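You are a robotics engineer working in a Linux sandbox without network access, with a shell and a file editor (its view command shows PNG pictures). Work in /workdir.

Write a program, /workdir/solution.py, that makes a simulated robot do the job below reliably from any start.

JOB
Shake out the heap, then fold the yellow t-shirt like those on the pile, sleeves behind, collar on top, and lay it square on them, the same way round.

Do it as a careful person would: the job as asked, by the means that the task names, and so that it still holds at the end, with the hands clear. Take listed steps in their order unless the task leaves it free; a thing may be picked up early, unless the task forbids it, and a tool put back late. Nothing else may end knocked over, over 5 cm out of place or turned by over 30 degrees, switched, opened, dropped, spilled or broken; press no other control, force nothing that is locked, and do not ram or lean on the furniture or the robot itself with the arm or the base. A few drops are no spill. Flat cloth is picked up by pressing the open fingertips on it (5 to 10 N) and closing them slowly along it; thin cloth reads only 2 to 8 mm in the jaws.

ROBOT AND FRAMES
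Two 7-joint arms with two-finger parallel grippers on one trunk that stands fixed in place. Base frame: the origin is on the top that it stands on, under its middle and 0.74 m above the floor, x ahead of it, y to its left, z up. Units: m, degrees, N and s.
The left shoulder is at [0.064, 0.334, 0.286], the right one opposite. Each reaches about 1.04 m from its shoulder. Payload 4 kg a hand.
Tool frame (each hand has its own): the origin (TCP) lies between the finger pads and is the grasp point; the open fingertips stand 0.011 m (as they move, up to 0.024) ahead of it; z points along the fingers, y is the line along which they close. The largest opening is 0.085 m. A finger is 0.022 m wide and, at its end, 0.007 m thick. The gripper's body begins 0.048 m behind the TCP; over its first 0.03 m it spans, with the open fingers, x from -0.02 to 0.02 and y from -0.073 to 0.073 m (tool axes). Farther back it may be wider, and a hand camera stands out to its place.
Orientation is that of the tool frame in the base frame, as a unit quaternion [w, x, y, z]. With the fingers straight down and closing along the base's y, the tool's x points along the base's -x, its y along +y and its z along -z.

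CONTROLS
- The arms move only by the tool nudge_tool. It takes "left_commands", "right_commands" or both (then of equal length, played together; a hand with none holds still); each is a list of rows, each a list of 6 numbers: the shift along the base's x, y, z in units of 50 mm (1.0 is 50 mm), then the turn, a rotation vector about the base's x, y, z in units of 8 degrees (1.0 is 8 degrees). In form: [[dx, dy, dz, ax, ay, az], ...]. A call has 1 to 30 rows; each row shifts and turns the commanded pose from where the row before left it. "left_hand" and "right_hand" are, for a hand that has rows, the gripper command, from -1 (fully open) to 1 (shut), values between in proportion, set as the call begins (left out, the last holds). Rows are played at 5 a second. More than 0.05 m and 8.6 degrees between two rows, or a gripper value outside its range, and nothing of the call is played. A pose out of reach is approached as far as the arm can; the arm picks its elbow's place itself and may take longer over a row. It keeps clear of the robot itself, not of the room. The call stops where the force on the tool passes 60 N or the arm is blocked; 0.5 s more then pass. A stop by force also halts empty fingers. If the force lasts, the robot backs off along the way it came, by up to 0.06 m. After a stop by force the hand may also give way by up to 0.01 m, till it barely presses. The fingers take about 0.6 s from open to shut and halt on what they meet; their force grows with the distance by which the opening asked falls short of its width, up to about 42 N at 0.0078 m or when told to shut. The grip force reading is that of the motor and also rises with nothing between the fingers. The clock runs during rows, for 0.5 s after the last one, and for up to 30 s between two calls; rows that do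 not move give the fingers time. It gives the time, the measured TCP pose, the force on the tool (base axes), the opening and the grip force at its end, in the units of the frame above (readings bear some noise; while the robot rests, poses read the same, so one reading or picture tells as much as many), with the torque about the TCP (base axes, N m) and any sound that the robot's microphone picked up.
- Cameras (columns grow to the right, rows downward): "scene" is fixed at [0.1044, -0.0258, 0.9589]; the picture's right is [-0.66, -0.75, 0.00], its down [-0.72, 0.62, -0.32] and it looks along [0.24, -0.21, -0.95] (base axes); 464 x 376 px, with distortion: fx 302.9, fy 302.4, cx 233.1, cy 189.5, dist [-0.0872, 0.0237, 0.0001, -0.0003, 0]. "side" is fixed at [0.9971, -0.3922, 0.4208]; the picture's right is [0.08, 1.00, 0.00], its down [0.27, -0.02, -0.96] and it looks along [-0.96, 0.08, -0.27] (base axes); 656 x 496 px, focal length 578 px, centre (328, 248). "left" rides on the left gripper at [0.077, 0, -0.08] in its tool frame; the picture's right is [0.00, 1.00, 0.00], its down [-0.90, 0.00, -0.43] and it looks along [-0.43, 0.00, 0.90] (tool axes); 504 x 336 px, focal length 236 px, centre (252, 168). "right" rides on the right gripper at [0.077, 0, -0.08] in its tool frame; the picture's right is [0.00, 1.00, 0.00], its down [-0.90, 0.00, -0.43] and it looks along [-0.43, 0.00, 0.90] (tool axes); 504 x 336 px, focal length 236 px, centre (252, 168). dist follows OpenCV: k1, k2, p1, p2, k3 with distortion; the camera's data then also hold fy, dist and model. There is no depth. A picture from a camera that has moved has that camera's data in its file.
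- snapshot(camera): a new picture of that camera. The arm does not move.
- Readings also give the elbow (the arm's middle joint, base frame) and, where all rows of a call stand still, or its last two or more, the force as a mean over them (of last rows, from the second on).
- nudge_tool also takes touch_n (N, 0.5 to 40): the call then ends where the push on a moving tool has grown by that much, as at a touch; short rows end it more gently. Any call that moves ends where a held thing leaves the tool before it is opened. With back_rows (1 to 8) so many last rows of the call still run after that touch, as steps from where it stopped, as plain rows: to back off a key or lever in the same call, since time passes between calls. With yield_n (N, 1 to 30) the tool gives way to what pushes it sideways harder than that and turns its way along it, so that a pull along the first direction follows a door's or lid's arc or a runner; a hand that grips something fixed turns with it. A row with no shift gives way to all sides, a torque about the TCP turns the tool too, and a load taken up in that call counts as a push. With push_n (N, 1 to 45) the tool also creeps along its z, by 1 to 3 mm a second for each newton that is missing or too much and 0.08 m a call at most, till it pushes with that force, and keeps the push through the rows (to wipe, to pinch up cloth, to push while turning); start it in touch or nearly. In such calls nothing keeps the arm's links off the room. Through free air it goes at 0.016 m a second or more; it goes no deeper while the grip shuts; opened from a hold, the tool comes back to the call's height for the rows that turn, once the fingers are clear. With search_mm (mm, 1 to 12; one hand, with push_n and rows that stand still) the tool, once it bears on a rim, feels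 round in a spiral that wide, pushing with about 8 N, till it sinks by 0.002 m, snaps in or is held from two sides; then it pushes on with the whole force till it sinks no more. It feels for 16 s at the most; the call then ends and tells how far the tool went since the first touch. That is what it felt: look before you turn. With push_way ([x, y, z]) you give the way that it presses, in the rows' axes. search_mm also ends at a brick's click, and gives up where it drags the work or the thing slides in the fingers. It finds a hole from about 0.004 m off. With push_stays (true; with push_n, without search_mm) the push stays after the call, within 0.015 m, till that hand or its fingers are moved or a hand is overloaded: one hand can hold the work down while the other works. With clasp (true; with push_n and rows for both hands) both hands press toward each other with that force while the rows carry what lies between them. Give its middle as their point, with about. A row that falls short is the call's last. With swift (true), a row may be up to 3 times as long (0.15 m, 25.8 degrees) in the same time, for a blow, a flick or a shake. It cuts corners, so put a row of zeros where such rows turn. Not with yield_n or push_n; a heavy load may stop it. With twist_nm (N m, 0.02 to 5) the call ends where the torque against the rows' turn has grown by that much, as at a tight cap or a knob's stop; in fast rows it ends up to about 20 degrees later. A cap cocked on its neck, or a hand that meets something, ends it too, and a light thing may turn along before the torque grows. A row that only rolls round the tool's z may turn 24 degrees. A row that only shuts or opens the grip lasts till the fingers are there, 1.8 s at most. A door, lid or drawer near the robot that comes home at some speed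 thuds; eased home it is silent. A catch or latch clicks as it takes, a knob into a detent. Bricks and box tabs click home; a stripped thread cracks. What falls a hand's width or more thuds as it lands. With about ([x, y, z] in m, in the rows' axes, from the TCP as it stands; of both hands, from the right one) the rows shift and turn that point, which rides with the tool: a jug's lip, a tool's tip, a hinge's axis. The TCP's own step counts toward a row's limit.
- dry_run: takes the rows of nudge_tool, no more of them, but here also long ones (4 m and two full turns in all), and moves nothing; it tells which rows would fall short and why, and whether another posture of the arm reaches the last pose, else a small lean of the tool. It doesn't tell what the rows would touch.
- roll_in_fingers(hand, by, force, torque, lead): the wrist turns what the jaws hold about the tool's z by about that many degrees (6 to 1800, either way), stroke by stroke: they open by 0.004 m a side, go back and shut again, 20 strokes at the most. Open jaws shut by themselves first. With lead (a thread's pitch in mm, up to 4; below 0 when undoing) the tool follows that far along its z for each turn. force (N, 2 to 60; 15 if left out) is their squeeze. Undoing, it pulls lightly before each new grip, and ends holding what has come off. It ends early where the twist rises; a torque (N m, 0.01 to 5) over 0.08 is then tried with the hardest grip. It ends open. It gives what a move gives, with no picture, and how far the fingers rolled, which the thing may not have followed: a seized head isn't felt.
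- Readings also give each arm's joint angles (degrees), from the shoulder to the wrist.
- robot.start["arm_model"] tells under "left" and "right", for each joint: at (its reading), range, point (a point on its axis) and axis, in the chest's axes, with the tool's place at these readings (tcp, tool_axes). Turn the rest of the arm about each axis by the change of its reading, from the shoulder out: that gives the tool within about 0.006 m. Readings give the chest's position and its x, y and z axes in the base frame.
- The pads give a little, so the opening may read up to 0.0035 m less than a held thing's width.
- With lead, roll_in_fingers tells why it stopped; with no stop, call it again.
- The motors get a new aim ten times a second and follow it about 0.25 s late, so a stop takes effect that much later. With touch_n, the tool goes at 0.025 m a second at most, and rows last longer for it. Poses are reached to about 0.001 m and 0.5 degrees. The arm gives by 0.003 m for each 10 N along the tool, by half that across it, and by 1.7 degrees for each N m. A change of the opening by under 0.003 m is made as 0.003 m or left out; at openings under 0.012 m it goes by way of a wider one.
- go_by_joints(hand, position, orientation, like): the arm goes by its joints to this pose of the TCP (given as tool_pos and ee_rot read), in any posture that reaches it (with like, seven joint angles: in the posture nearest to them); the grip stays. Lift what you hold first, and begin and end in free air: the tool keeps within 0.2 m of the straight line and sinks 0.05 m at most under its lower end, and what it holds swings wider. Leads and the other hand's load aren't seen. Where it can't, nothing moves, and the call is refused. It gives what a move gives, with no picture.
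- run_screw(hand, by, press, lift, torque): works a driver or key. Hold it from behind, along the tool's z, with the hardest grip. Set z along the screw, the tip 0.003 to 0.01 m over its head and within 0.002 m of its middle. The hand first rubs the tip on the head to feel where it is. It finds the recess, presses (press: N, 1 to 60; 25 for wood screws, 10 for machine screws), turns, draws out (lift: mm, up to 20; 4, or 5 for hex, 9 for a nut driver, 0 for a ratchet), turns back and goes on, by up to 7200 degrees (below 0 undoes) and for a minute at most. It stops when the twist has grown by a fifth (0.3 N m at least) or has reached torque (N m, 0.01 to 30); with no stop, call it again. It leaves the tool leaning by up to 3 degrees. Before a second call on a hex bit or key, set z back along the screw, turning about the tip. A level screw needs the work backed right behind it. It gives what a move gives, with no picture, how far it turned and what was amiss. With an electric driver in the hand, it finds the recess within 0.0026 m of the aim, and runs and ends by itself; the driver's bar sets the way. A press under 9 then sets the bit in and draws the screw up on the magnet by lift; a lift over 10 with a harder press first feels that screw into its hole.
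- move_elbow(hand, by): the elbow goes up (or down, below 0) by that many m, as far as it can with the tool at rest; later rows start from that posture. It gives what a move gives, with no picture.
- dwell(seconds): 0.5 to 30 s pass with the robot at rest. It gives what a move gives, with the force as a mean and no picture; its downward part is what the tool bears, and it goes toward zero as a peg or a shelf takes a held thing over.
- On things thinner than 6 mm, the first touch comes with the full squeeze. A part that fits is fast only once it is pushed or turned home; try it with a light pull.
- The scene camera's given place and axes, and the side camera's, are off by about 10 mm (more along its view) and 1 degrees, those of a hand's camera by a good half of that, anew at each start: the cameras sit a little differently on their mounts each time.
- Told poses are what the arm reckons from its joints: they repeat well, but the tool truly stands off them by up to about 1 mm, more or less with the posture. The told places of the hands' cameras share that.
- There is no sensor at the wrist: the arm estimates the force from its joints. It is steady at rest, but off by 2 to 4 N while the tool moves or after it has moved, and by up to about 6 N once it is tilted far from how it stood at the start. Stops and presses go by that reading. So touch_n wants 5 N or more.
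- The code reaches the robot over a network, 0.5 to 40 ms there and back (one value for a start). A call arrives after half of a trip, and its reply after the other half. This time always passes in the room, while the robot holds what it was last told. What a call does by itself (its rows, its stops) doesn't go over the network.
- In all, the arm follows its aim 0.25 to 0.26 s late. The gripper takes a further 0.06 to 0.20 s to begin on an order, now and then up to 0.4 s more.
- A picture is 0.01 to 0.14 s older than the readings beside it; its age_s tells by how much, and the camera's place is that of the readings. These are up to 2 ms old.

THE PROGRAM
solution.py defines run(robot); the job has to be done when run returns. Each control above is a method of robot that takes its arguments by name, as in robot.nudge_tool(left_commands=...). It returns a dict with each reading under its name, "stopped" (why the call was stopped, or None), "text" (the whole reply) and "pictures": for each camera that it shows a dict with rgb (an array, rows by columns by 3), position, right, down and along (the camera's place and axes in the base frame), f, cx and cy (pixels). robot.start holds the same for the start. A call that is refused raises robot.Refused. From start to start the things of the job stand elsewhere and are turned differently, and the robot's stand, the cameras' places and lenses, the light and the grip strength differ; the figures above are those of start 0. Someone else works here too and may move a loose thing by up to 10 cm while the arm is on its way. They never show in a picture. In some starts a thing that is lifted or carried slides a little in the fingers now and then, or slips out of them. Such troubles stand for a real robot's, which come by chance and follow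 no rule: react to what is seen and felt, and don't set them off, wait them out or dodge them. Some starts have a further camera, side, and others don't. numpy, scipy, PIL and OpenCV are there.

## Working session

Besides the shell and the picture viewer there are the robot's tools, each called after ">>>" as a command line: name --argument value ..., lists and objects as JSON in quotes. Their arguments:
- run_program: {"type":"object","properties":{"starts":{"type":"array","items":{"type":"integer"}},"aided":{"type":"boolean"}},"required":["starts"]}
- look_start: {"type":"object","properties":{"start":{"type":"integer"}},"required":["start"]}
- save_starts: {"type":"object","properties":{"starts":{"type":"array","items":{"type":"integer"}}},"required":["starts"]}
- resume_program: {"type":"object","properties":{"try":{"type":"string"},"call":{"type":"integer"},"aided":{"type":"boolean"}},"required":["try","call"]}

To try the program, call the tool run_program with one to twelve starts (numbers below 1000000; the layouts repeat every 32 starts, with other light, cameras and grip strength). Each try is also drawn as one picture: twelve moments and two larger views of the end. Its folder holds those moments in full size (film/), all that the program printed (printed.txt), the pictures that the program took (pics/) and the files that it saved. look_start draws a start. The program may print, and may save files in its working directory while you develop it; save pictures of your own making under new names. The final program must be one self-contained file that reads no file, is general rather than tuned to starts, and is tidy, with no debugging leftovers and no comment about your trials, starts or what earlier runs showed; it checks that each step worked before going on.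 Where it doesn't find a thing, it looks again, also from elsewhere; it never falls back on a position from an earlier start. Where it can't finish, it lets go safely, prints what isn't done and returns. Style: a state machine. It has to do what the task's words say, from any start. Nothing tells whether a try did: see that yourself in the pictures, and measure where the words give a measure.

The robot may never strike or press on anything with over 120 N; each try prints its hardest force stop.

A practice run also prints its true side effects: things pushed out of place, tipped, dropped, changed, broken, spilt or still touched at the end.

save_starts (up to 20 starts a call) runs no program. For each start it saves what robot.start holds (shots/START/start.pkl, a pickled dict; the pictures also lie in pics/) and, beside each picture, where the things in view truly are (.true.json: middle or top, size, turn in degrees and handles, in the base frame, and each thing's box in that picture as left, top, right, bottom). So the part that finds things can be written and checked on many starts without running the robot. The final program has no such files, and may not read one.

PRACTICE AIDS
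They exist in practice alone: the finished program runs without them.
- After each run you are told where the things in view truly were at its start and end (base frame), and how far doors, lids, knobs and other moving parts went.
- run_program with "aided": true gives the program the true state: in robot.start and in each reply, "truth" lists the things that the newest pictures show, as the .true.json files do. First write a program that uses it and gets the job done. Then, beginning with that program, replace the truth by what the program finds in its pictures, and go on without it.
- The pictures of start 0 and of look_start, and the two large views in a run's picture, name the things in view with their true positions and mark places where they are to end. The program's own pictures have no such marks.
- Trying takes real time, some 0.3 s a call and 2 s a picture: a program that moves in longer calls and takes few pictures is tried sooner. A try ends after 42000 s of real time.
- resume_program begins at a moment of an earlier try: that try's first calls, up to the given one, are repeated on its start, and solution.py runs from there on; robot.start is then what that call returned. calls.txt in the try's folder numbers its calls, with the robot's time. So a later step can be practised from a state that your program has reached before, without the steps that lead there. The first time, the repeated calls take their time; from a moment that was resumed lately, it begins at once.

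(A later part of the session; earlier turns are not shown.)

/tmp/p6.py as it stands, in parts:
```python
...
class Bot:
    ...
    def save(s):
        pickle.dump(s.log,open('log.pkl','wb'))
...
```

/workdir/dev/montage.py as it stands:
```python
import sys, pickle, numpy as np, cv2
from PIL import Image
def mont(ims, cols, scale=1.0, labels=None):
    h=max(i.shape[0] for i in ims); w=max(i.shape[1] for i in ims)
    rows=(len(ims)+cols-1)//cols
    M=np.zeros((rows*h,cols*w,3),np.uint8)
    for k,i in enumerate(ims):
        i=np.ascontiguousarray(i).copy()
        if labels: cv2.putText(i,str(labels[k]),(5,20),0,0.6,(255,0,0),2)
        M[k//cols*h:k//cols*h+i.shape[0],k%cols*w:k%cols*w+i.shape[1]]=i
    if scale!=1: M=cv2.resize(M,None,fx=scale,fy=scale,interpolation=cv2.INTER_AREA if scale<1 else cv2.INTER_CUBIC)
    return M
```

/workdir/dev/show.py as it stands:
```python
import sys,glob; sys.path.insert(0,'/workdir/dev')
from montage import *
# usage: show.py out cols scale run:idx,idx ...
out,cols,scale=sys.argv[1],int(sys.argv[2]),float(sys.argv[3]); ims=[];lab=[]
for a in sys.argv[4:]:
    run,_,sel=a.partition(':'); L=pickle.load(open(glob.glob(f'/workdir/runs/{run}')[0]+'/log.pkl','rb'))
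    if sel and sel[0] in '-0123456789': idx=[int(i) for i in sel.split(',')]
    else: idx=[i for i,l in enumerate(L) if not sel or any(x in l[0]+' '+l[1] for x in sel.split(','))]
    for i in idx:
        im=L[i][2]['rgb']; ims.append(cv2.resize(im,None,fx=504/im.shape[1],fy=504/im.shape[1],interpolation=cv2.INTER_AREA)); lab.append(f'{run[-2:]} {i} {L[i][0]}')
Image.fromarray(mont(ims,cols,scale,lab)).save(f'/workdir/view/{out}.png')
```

```bash
cd /workdir; cut -c1-190 runs/008_start2/log.txt; python3 dev/show.py a 4 0.9 008_start2
```

```text
STAGE 0
1 move t 60.2 real 108 stop None
      l [0.242, 0.091, 0.082] [-10.0, -20.0, 1.0] 0.0027 [1.0, -5.5, -0.1] [51, 32, 15, 119, -25, 50, -8]
      r [0.24, -0.412, 0.079] [10.0, -20.0, -1.0] 0.0048 [1.9, 4.6, -1.2] [-57, 42, -59, 132, 43, 57, -26]
2 snap side tips
      truth [[0.519, -0.317, 0.009], [0.485, 0.024, 0.008], [0.258, 0.092, 0.053], [0.229, -0.414, 0.064]] [0.26, -0.179, 0.01] 0.64 0.085
3 grip t 62.0 real 164 stop None
      l [0.243, 0.091, 0.082] [-10.0, -19.0, 1.0] 0.0296 [3.8, -0.6, -0.1] [51, 32, 15, 119, -25, 50, -8]
      r [0.24, -0.412, 0.079] [10.0, -20.0, -0.0] 0.0296 [1.7, -1.7, -1.4] [-57, 42, -59, 132, 43, 57, -26]
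4 clear t 63.1 real 173 stop None
      l [0.252, 0.093, 0.234] [-10.0, -20.0, 1.0] 0.0296 [2.3, -1.0, -2.5] [54, 16, 18, 106, -16, 76, -19]
      r [0.252, -0.413, 0.232] [10.0, -20.0, -1.0] 0.0296 [0.8, -2.2, -2.3] [-75, 25, -80, 117, 23, 81, -6]
STAGE 1
5 snap side tips
      truth [[0.508, -0.32, 0.008], [0.493, 0.026, 0.007], [0.221, 0.113, 0.011], [0.183, -0.395, 0.01]] [0.264, -0.158, 0.006] 0.73 0.025
6 hover t 65.5 real 183 stop None
      l [0.483, 0.003, 0.083] [92.0, 0.0, -0.0] 0.0349 [-0.5, 2.0, -3.5] [67, 54, 56, 87, -48, 65, -94]
      r [0.496, -0.299, 0.084] [-88.0, -0.0, 0.0] 0.0349 [1.4, -0.5, -1.0] [12, 34, 12, 106, -11, 41, -82]
7 elbow t 67.5 real 189 stop None
      l [0.482, 0.003, 0.082] [92.0, -0.0, -0.0] 0.0349 [0.4, 0.7, -1.5] [47, 44, 17, 86, -16, 52, -117]
      r [0.495, -0.299, 0.084] [-88.0, -0.0, 0.0] 0.0349 [1.4, -0.4, -0.9] [12, 34, 11, 106, -11, 41, -82]
8 approach t 68.4 real 201 stop None
      l [0.482, 0.004, 0.034] [93.0, -0.0, -0.0] 0.0349 [2.0, 2.8, -0.8] [47, 48, 16, 88, -17, 46, -117]
      r [0.495, -0.299, 0.033] [-88.0, 0.0, -0.0] 0.0349 [0.9, 0.9, -0.7] [11, 40, 10, 109, -12, 32, -80]
9 grip t 69.5 real 233 stop None
      l [0.482, 0.004, 0.024] [93.0, 0.0, -0.0] 0.0349 [0.5, 2.6, 1.7] [47, 49, 16, 88, -17, 45, -117]
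      r [0.495, -0.299, 0.025] [-88.0, 0.0, -0.0] 0.0349 [0.3, -0.5, 3.1] [11, 41, 10, 109, -12, 31, -80]
10 grip t 71.5 real 300 stop None
      l [0.482, 0.002, 0.026] [93.0, -0.0, -0.0] 0.0032 [0.9, 2.0, 6.9] [47, 50, 16, 88, -17, 45, -117]
      r [0.495, -0.299, 0.026] [-88.0, 0.0, -0.0] 0.0036 [0.6, 0.4, 6.8] [11, 41, 10, 109, -12, 31, -80]
11 move t 74.3 real 381 stop None
      l [0.522, -0.013, 0.513] [82.0, 35.0, -5.0] 0.0027 [0.1, 2.2, -1.4] [66, 17, 28, 60, 10, 75, -122]
      r [0.479, -0.318, 0.516] [-98.0, 34.0, -5.0] 0.0032 [1.1, -0.5, -0.5] [27, -9, 15, 86, 14, 70, -110]
12 snap side hemhold
      truth [[0.491, -0.341, 0.499], [0.538, 0.004, 0.501], [0.571, 0.012, 0.116], [0.532, -0.338, 0.119]] [0.526, -0.157, 0.045] 0.1 0.511
13 snap scene hemhold
      truth [[0.491, -0.341, 0.499], [0.538, 0.004, 0.501], [0.572, 0.011, 0.116], [0.535, -0.338, 0.119]] [0.527, -0.157, 0.045] 0.1 0.511
14 move t 79.0 real 534 stop None
      l [0.191, 0.032, 0.046] [82.0, -35.0, 5.0] 0.0027 [2.7, -0.1, -1.9] [49, 46, 4, 107, -27, 60, -107]
      r [0.149, -0.271, 0.046] [-98.0, -34.0, 5.0] 0.0027 [1.8, -1.1, -1.0] [14, 39, 9, 141, -22, 37, -82]
15 snap side draped
      truth [[0.134, -0.29, 0.025], [0.19, 0.051, 0.029], [0.516, 0.08, 0.023], [0.453, -0.392, 0.01]] [0.57, -0.154, -0.019] 0.91 0.043
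16 grip t 80.3 real 564 stop None
      l [0.191, 0.032, 0.046] [82.0, -35.0, 5.0] 0.03 [2.1, 0.3, -1.0] [49, 46, 4, 107, -27, 60, -107]
      r [0.149, -0.271, 0.046] [-98.0, -35.0, 5.0] 0.03 [1.8, -1.2, -1.0] [14, 39, 9, 141, -22, 37, -82]
17 clear t 81.4 real 575 stop None
      l [0.208, 0.03, 0.171] [82.0, -34.0, 5.0] 0.03 [3.7, 1.4, -1.3] [49, 33, 6, 100, -23, 78, -114]
      r [0.165, -0.274, 0.17] [-98.0, -34.0, 5.0] 0.03 [1.2, -1.0, -1.8] [19, 15, 16, 133, -11, 67, -93]
STAGE 2
18 move t 84.6 real 584 stop None
      l [0.36, -0.028, 0.354] [-90.0, 0.0, -27.0] 0.03 [3.0, 0.8, -1.7] [-19, 35, -92, 93, 27, 62, 18]
      r [0.401, -0.451, 0.249] [-45.0, -0.0, -0.0] 0.03 [-1.0, -0.4, -0.6] [-4, 11, 19, 106, -4, 64, -21]
19 elbow t 87.4 real 592 stop None
      l [0.36, -0.027, 0.353] [-90.0, 0.0, -27.0] 0.03 [1.1, 1.5, -2.1] [6, 11, -36, 94, -15, 59, 54]
      r [0.401, -0.45, 0.249] [-45.0, -0.0, -0.0] 0.03 [-1.0, -0.3, -0.4] [-4, 11, 19, 106, -4, 64, -21]
20 snap left flat
      truth [[0.138, -0.292, 0.012], [0.19, 0.051, 0.016], [0.516, 0.08, 0.023], [0.453, -0.392, 0.01]] [0.57, -0.154, -0.019] 0.92 0.026
21 snap scene flat
      truth [[0.138, -0.292, 0.012], [0.19, 0.051, 0.016], [0.516, 0.08, 0.023], [0.453, -0.392, 0.01]] [0.57, -0.154, -0.019] 0.92 0.026
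22 snap side flat
      truth [[0.138, -0.292, 0.012], [0.19, 0.051, 0.016], [0.516, 0.08, 0.023], [0.453, -0.392, 0.01]] [0.57, -0.154, -0.019] 0.92 0.026
frame [ 0.164  -0.1205] -4.716922076566956 [[-0.173, -0.012], [0.173, 0.012], [0.229, 0.334], [-0.247, 0.31]] [0.    0.407]
23 hover t 91.1 real 606 stop None
      l [0.224, 0.021, 0.085] [-5.0, -12.0, 1.0] 0.03 [-0.3, 2.2, 2.7] [70, 31, 23, 117, -29, 46, -23]
      r [0.513, 0.042, 0.085] [85.0, 2.0, 20.0] 0.03 [1.7, 1.3, -2.6] [16, 46, -25, 89, 3, 35, 51]
24 elbow t 92.3 real 609 stop None
      l [0.224, 0.021, 0.086] [-5.0, -12.0, 1.0] 0.03 [1.4, 1.0, -0.7] [62, 30, 11, 116, -21, 44, -31]
      r [0.513, 0.043, 0.085] [85.0, 2.0, 20.0] 0.03 [1.7, 1.3, -2.6] [16, 46, -24, 89, 3, 35, 51]
25 elbow t 93.5 real 612 stop None
      l [0.224, 0.021, 0.085] [-5.0, -12.0, 1.0] 0.03 [1.5, 1.0, -0.7] [62, 30, 11, 116, -21, 44, -31]
      r [0.513, 0.042, 0.085] [85.0, 2.0, 20.0] 0.03 [0.4, 0.6, -3.4] [21, 45, -17, 90, -7, 35, 59]
26 approach t 95.1 real 629 stop None
      l [0.224, 0.022, 0.034] [-5.0, -12.0, 1.0] 0.03 [2.6, 1.2, 0.8] [60, 37, 8, 118, -24, 36, -27]
      r [0.509, 0.044, 0.034] [85.0, 2.0, 20.0] 0.03 [1.3, -1.8, -2.4] [21, 50, -17, 91, -6, 28, 60]
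27 grip t 96.2 real 651 stop None
      l [0.222, 0.023, 0.028] [-5.0, -12.0, 1.0] 0.03 [2.9, 1.0, -1.6] [60, 38, 8, 118, -25, 35, -27]
      r [0.511, 0.049, 0.028] [86.0, 2.0, 20.0] 0.03 [1.4, -3.3, 4.1] [21, 51, -17, 91, -6, 28, 60]
28 grip t 101.9 real 839 stop None
      l [0.222, 0.022, 0.027] [-5.0, -12.0, 1.0] 0.0044 [2.0, 1.9, 6.7] [60, 38, 8, 118, -25, 34, -26]
      r [0.511, 0.051, 0.028] [86.0, 2.0, 20.0] 0.0032 [0.8, -0.3, 7.2] [22, 51, -17, 91, -6, 28, 59]
29 move t 105.0 real 946 stop None
      l [0.216, -0.023, 0.034] [-5.0, -9.0, 31.0] 0.004 [3.8, -0.2, 2.2] [78, 56, 18, 84, -10, 75, -53]
      r [0.495, -0.138, 0.034] [85.0, 2.0, 30.0] 0.0032 [-1.1, 3.6, -0.9] [-19, 51, -36, 110, -9, 20, 89]
30 snap side fold
      truth [[0.149, -0.258, 0.012], [0.222, 0.031, 0.023], [0.486, -0.102, 0.038], [0.459, -0.352, 0.015]] [0.578, -0.111, -0.017] 0.64 0.039
31 snap left fold
      truth [[0.149, -0.258, 0.012], [0.222, 0.03, 0.023], [0.486, -0.103, 0.038], [0.459, -0.352, 0.015]] [0.579, -0.111, -0.017] 0.64 0.039
32 grip t 106.8 real 1008 stop None
      l [0.215, -0.022, 0.033] [-5.0, -10.0, 31.0] 0.03 [0.9, 0.2, 2.6] [78, 56, 18, 84, -10, 75, -53]
      r [0.495, -0.138, 0.033] [85.0, 2.0, 30.0] 0.03 [1.5, 1.0, -2.4] [-19, 51, -36, 110, -9, 20, 89]
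33 clear t 107.9 real 1038 stop None
      l [0.221, -0.04, 0.182] [-5.0, -10.0, 31.0] 0.03 [0.5, 0.9, 0.1] [78, 44, 19, 75, -7, 95, -54]
      r [0.494, -0.156, 0.182] [85.0, 2.0, 30.0] 0.03 [1.4, -1.0, -2.2] [-25, 33, -41, 104, -12, 42, 84]
STAGE 3
34 move t 111.3 real 1056 stop None
      l [0.36, -0.027, 0.353] [-90.0, 0.0, -26.0] 0.03 [0.9, 0.0, -1.7] [-16, 22, -72, 93, 6, 58, 36]
      r [0.4, -0.45, 0.25] [-45.0, 0.0, 0.0] 0.03 [0.0, 0.0, -1.5] [12, 12, 39, 107, -8, 64, -16]
35 elbow t 112.7 real 1060 stop None
      l [0.36, -0.028, 0.352] [-90.0, 0.0, -26.0] 0.03 [3.2, 2.8, -2.6] [-6, 15, -53, 93, -7, 59, 48]
      r [0.4, -0.45, 0.25] [-45.0, 0.0, 0.0] 0.03 [0.0, 0.0, -1.5] [12, 12, 39, 107, -8, 64, -16]
36 elbow t 113.5 real 1062 stop None
      l [0.36, -0.028, 0.352] [-90.0, 0.0, -26.0] 0.03 [3.3, 2.8, -2.6] [-6, 15, -53, 93, -7, 59, 48]
      r [0.4, -0.45, 0.25] [-45.0, 0.0, 0.0] 0.03 [0.1, 0.1, -1.5] [12, 12, 39, 107, -8, 64, -16]
37 snap left left
      truth [[0.149, -0.258, 0.012], [0.221, 0.046, 0.02], [0.492, -0.103, 0.04], [0.459, -0.352, 0.015]] [0.575, -0.111, -0.018] 0.65 0.04
38 snap scene left
      truth [[0.149, -0.258, 0.012], [0.221, 0.046, 0.02], [0.492, -0.103, 0.04], [0.459, -0.352, 0.015]] [0.575, -0.111, -0.018] 0.65 0.04
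39 snap side left
      truth [[0.149, -0.258, 0.012], [0.221, 0.046, 0.02], [0.492, -0.103, 0.04], [0.459, -0.352, 0.015]] [0.575, -0.111, -0.018] 0.65 0.04
frame [ 0.14970813 -0.09700156] -0.2520062018861857 [[-0.161, 0.0], [0.143, 0.071], [-0.004, 0.342], [-0.254, 0.31]]
40 hover t 116.4 real 1074 stop None
      l [0.467, -0.306, 0.085] [-90.0, -0.0, -20.0] 0.03 [1.7, 2.3, -1.4] [42, 66, -30, 47, 18, 56, 30]
      r [0.203, -0.244, 0.084] [-0.0, -24.0, 0.0] 0.03 [0.7, -0.5, -0.3] [32, 26, 18, 136, -19, 44, 4]
41 elbow t 118.0 real 1079 stop None
      l [0.467, -0.305, 0.086] [-90.0, -0.0, -20.0] 0.03 [1.4, 2.2, -2.5] [48, 63, -12, 47, -3, 54, 39]
      r [0.203, -0.244, 0.084] [-0.0, -24.0, 0.0] 0.03 [0.8, -0.5, -0.2] [32, 26, 18, 136, -19, 44, 4]
42 approach t 118.9 real 1088 stop None
      l [0.466, -0.306, 0.033] [-90.0, -0.0, -20.0] 0.03 [-0.8, 1.7, -1.0] [48, 67, -12, 49, -2, 49, 40]
      r [0.204, -0.245, 0.033] [-0.0, -24.0, 0.0] 0.03 [0.6, -3.3, -0.7] [27, 36, 14, 138, -26, 34, 10]
43 grip t 120.0 real 1115 stop None
      l [0.467, -0.31, 0.027] [-90.0, -0.0, -20.0] 0.03 [1.7, 2.8, 3.6] [48, 68, -12, 48, -2, 49, 40]
      r [0.202, -0.244, 0.028] [-0.0, -24.0, 0.0] 0.03 [1.7, -2.3, 0.2] [27, 37, 13, 138, -26, 32, 10]
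44 grip t 125.7 real 1318 stop None
      l [0.467, -0.312, 0.027] [-90.0, 0.0, -20.0] 0.004 [1.4, 3.7, 6.7] [48, 68, -12, 48, -2, 49, 40]
      r [0.202, -0.244, 0.028] [-0.0, -24.0, 0.0] 0.0032 [3.1, -2.2, 5.7] [27, 37, 13, 138, -27, 32, 10]
45 move t 128.6 real 1421 stop None
      l [0.466, -0.089, 0.036] [-90.0, -0.0, -30.0] 0.004 [0.4, -0.4, 2.2] [14, 53, -30, 98, -6, 18, 66]
      r [0.198, -0.178, 0.033] [0.0, -24.0, -30.0] 0.0032 [1.7, -1.3, 0.4] [66, 48, 23, 117, -14, 57, -32]
46 snap side fold
      truth [[0.129, -0.194, 0.046], [0.227, 0.037, 0.02], [0.489, -0.109, 0.017], [0.461, -0.127, 0.04]] [0.576, -0.134, -0.016] 0.41 0.052
47 snap right fold
      truth [[0.129, -0.194, 0.046], [0.227, 0.038, 0.02], [0.489, -0.109, 0.017], [0.461, -0.126, 0.039]] [0.575, -0.134, -0.016] 0.41 0.052
48 grip t 130.4 real 1494 stop None
      l [0.466, -0.089, 0.036] [-90.0, -0.0, -30.0] 0.0296 [2.4, 2.9, 0.0] [14, 53, -31, 98, -6, 18, 66]
      r [0.197, -0.179, 0.034] [0.0, -24.0, -30.0] 0.03 [-0.2, -1.9, 0.8] [65, 48, 23, 117, -14, 57, -32]
49 clear t 132.4 real 1535 stop None
      l [0.466, -0.071, 0.182] [-90.0, -0.0, -30.0] 0.03 [2.0, 2.4, -1.0] [10, 37, -34, 94, -8, 37, 61]
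      r [0.211, -0.162, 0.18] [0.0, -24.0, -30.0] 0.03 [0.9, -1.8, -1.8] [68, 30, 26, 109, -6, 82, -37]
STAGE 4
50 move t 134.6 real 1541 stop None
      l [0.36, -0.026, 0.354] [-90.0, -0.0, -27.0] 0.03 [2.2, 3.2, -1.1] [4, 12, -38, 93, -15, 60, 55]
      r [0.401, -0.449, 0.25] [-45.0, 0.0, 0.0] 0.03 [1.0, -0.4, -1.9] [24, 14, 53, 107, -13, 65, -11]
51 elbow t 135.4 real 1543 stop None
      l [0.36, -0.026, 0.354] [-90.0, -0.0, -27.0] 0.03 [2.1, 3.2, -1.0] [4, 12, -38, 93, -15, 60, 55]
      r [0.401, -0.449, 0.25] [-45.0, 0.0, 0.0] 0.03 [1.0, -0.5, -1.9] [24, 14, 53, 107, -13, 65, -10]
52 elbow t 136.9 real 1549 stop None
      l [0.36, -0.027, 0.354] [-90.0, -0.0, -27.0] 0.03 [2.0, 3.2, -1.1] [4, 12, -38, 93, -15, 60, 55]
      r [0.401, -0.449, 0.25] [-45.0, 0.0, 0.0] 0.03 [0.9, 0.6, -2.1] [6, 11, 31, 106, -7, 64, -18]
53 snap left strip
      truth [[0.12, -0.191, 0.023], [0.226, 0.037, 0.02], [0.493, -0.114, 0.021], [0.459, -0.134, 0.038]] [0.574, -0.134, -0.018] 0.41 0.049
54 snap scene strip
      truth [[0.12, -0.191, 0.023], [0.226, 0.037, 0.02], [0.493, -0.114, 0.021], [0.459, -0.134, 0.038]] [0.574, -0.134, -0.018] 0.41 0.049
55 snap side strip
      truth [[0.12, -0.191, 0.023], [0.226, 0.037, 0.02], [0.493, -0.114, 0.021], [0.459, -0.134, 0.038]] [0.574, -0.134, -0.018] 0.41 0.049
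rect [ 0.36534076 -0.14123047] -14.420768737792969 [-0.1396434  -0.22142519] [0.14120406 0.21472648]
```

View /workdir/view/a.png

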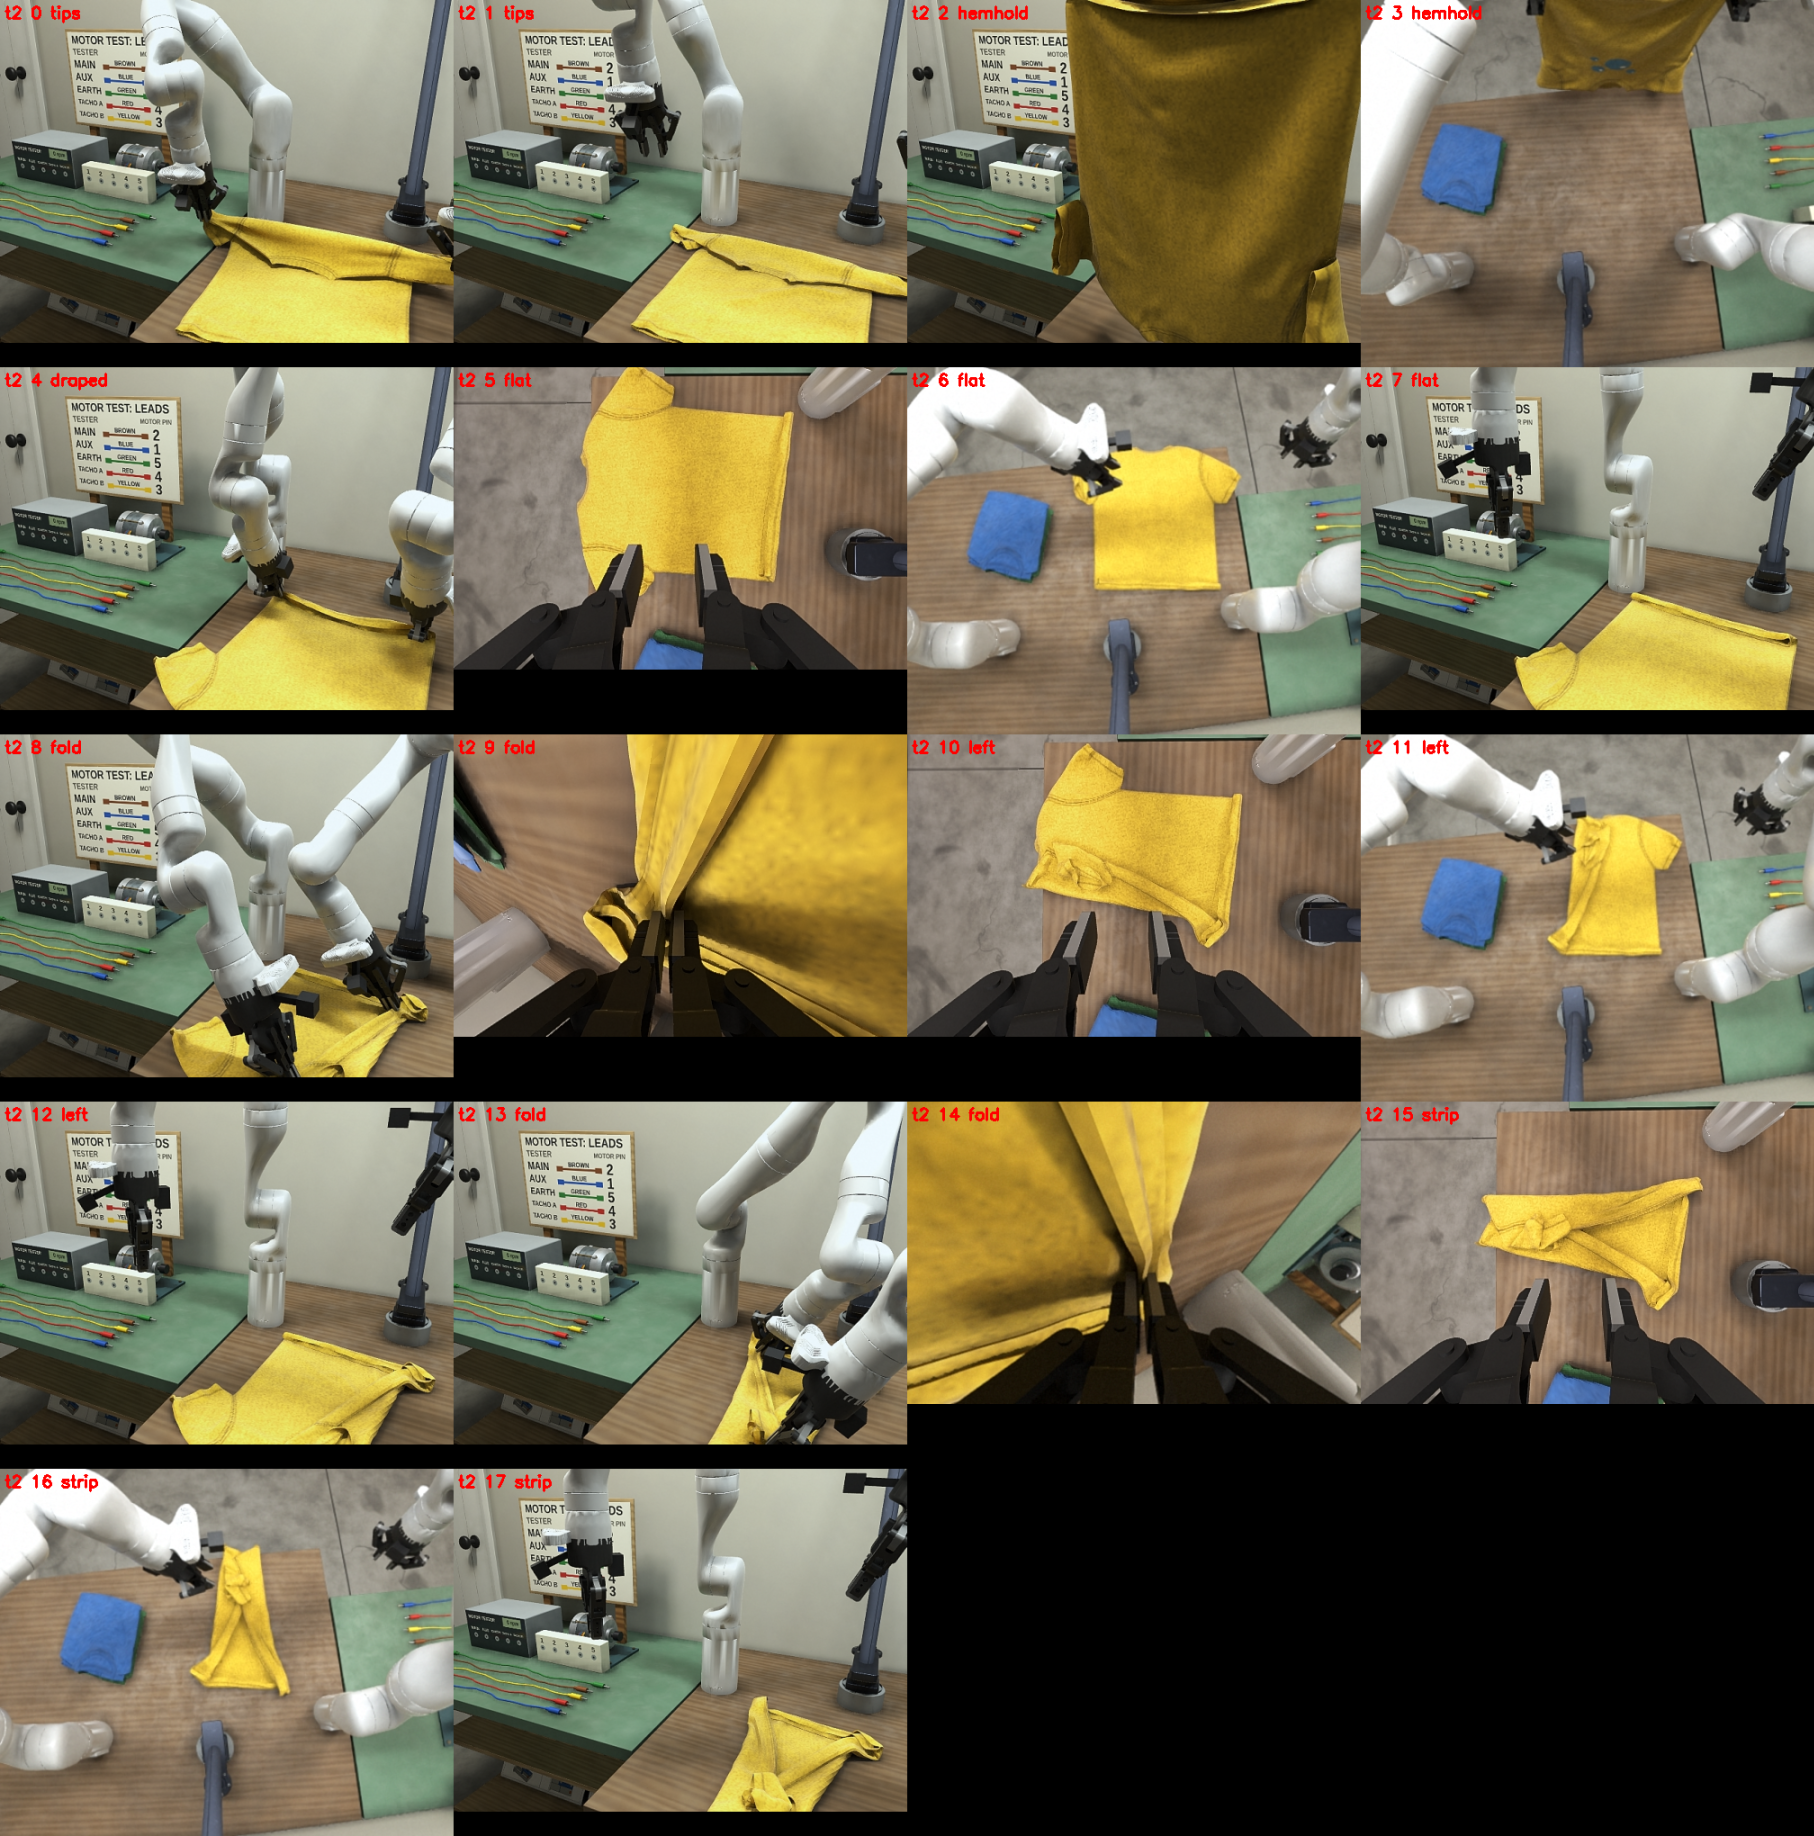

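```bash
cd /workdir; cat > dev/ort.py <<'E'
import sys,pickle,numpy as np,cv2
sys.path.insert(0,'/workdir/dev')
from montage import *
# ort.py cols ppm x0 x1 y0 y1 run:idx,...
cols,ppm=int(sys.argv[1]),float(sys.argv[2]); x0,x1,y0,y1=map(float,sys.argv[3:7]); ims=[];lab=[]
for a in sys.argv[7:]:
    run,_,sel=a.partition(':'); L=pickle.load(open(f'/workdir/runs/{run}/log.pkl','rb'))
    idx=[int(i) for i in sel.split(',')] if sel[0] in '-0123456789' else [i for i,l in enumerate(L) if l[1] in('left','right') and l[0] in sel.split(',')]
    for i in idx:
        pic=L[i][2]; y,x=np.meshgrid(np.arange(y1,y0,-1/ppm),np.arange(x1,x0,-1/ppm))
        z=0.045 if L[i][0] in('end','pile') else 0.008
        d=np.stack([x,y,np.full_like(x,z)],-1)-pic['position']; w=np.maximum(d@pic['along'],1e-3)
        im=cv2.remap(pic['rgb'],(pic['cx']+pic['f']*(d@pic['right'])/w).astype(np.float32),(pic['cy']+pic['f']*(d@pic['down'])/w).astype(np.float32),cv2.INTER_CUBIC)
        px=lambda p:(int((y1-p[1])*ppm),int((x1-p[0])*ppm))
        for gx in np.arange(-0.2,0.8,0.05):
            for gy in np.arange(-0.7,0.7,0.05): cv2.circle(im,px((gx,gy)),2 if round(gx*20)%2==0 and round(gy*20)%2==0 else 1,(0,0,255),-1)
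        for t in L[i][3] or []:
            if 'own_corners' in t:
                for p in t['own_corners']+[t['neck']]: cv2.circle(im,px(p),4,(255,0,0),1)
        ims.append(im); lab.append(f'{run[-3:]} {i} {L[i][0]}')
Image.fromarray(mont(ims,cols,1,lab)).save('/workdir/view/a.png')
E
python3 dev/ort.py 3 1100 0.05 0.65 -0.45 0.15 008_start2:5,10,15
```

```text
(no output)
```

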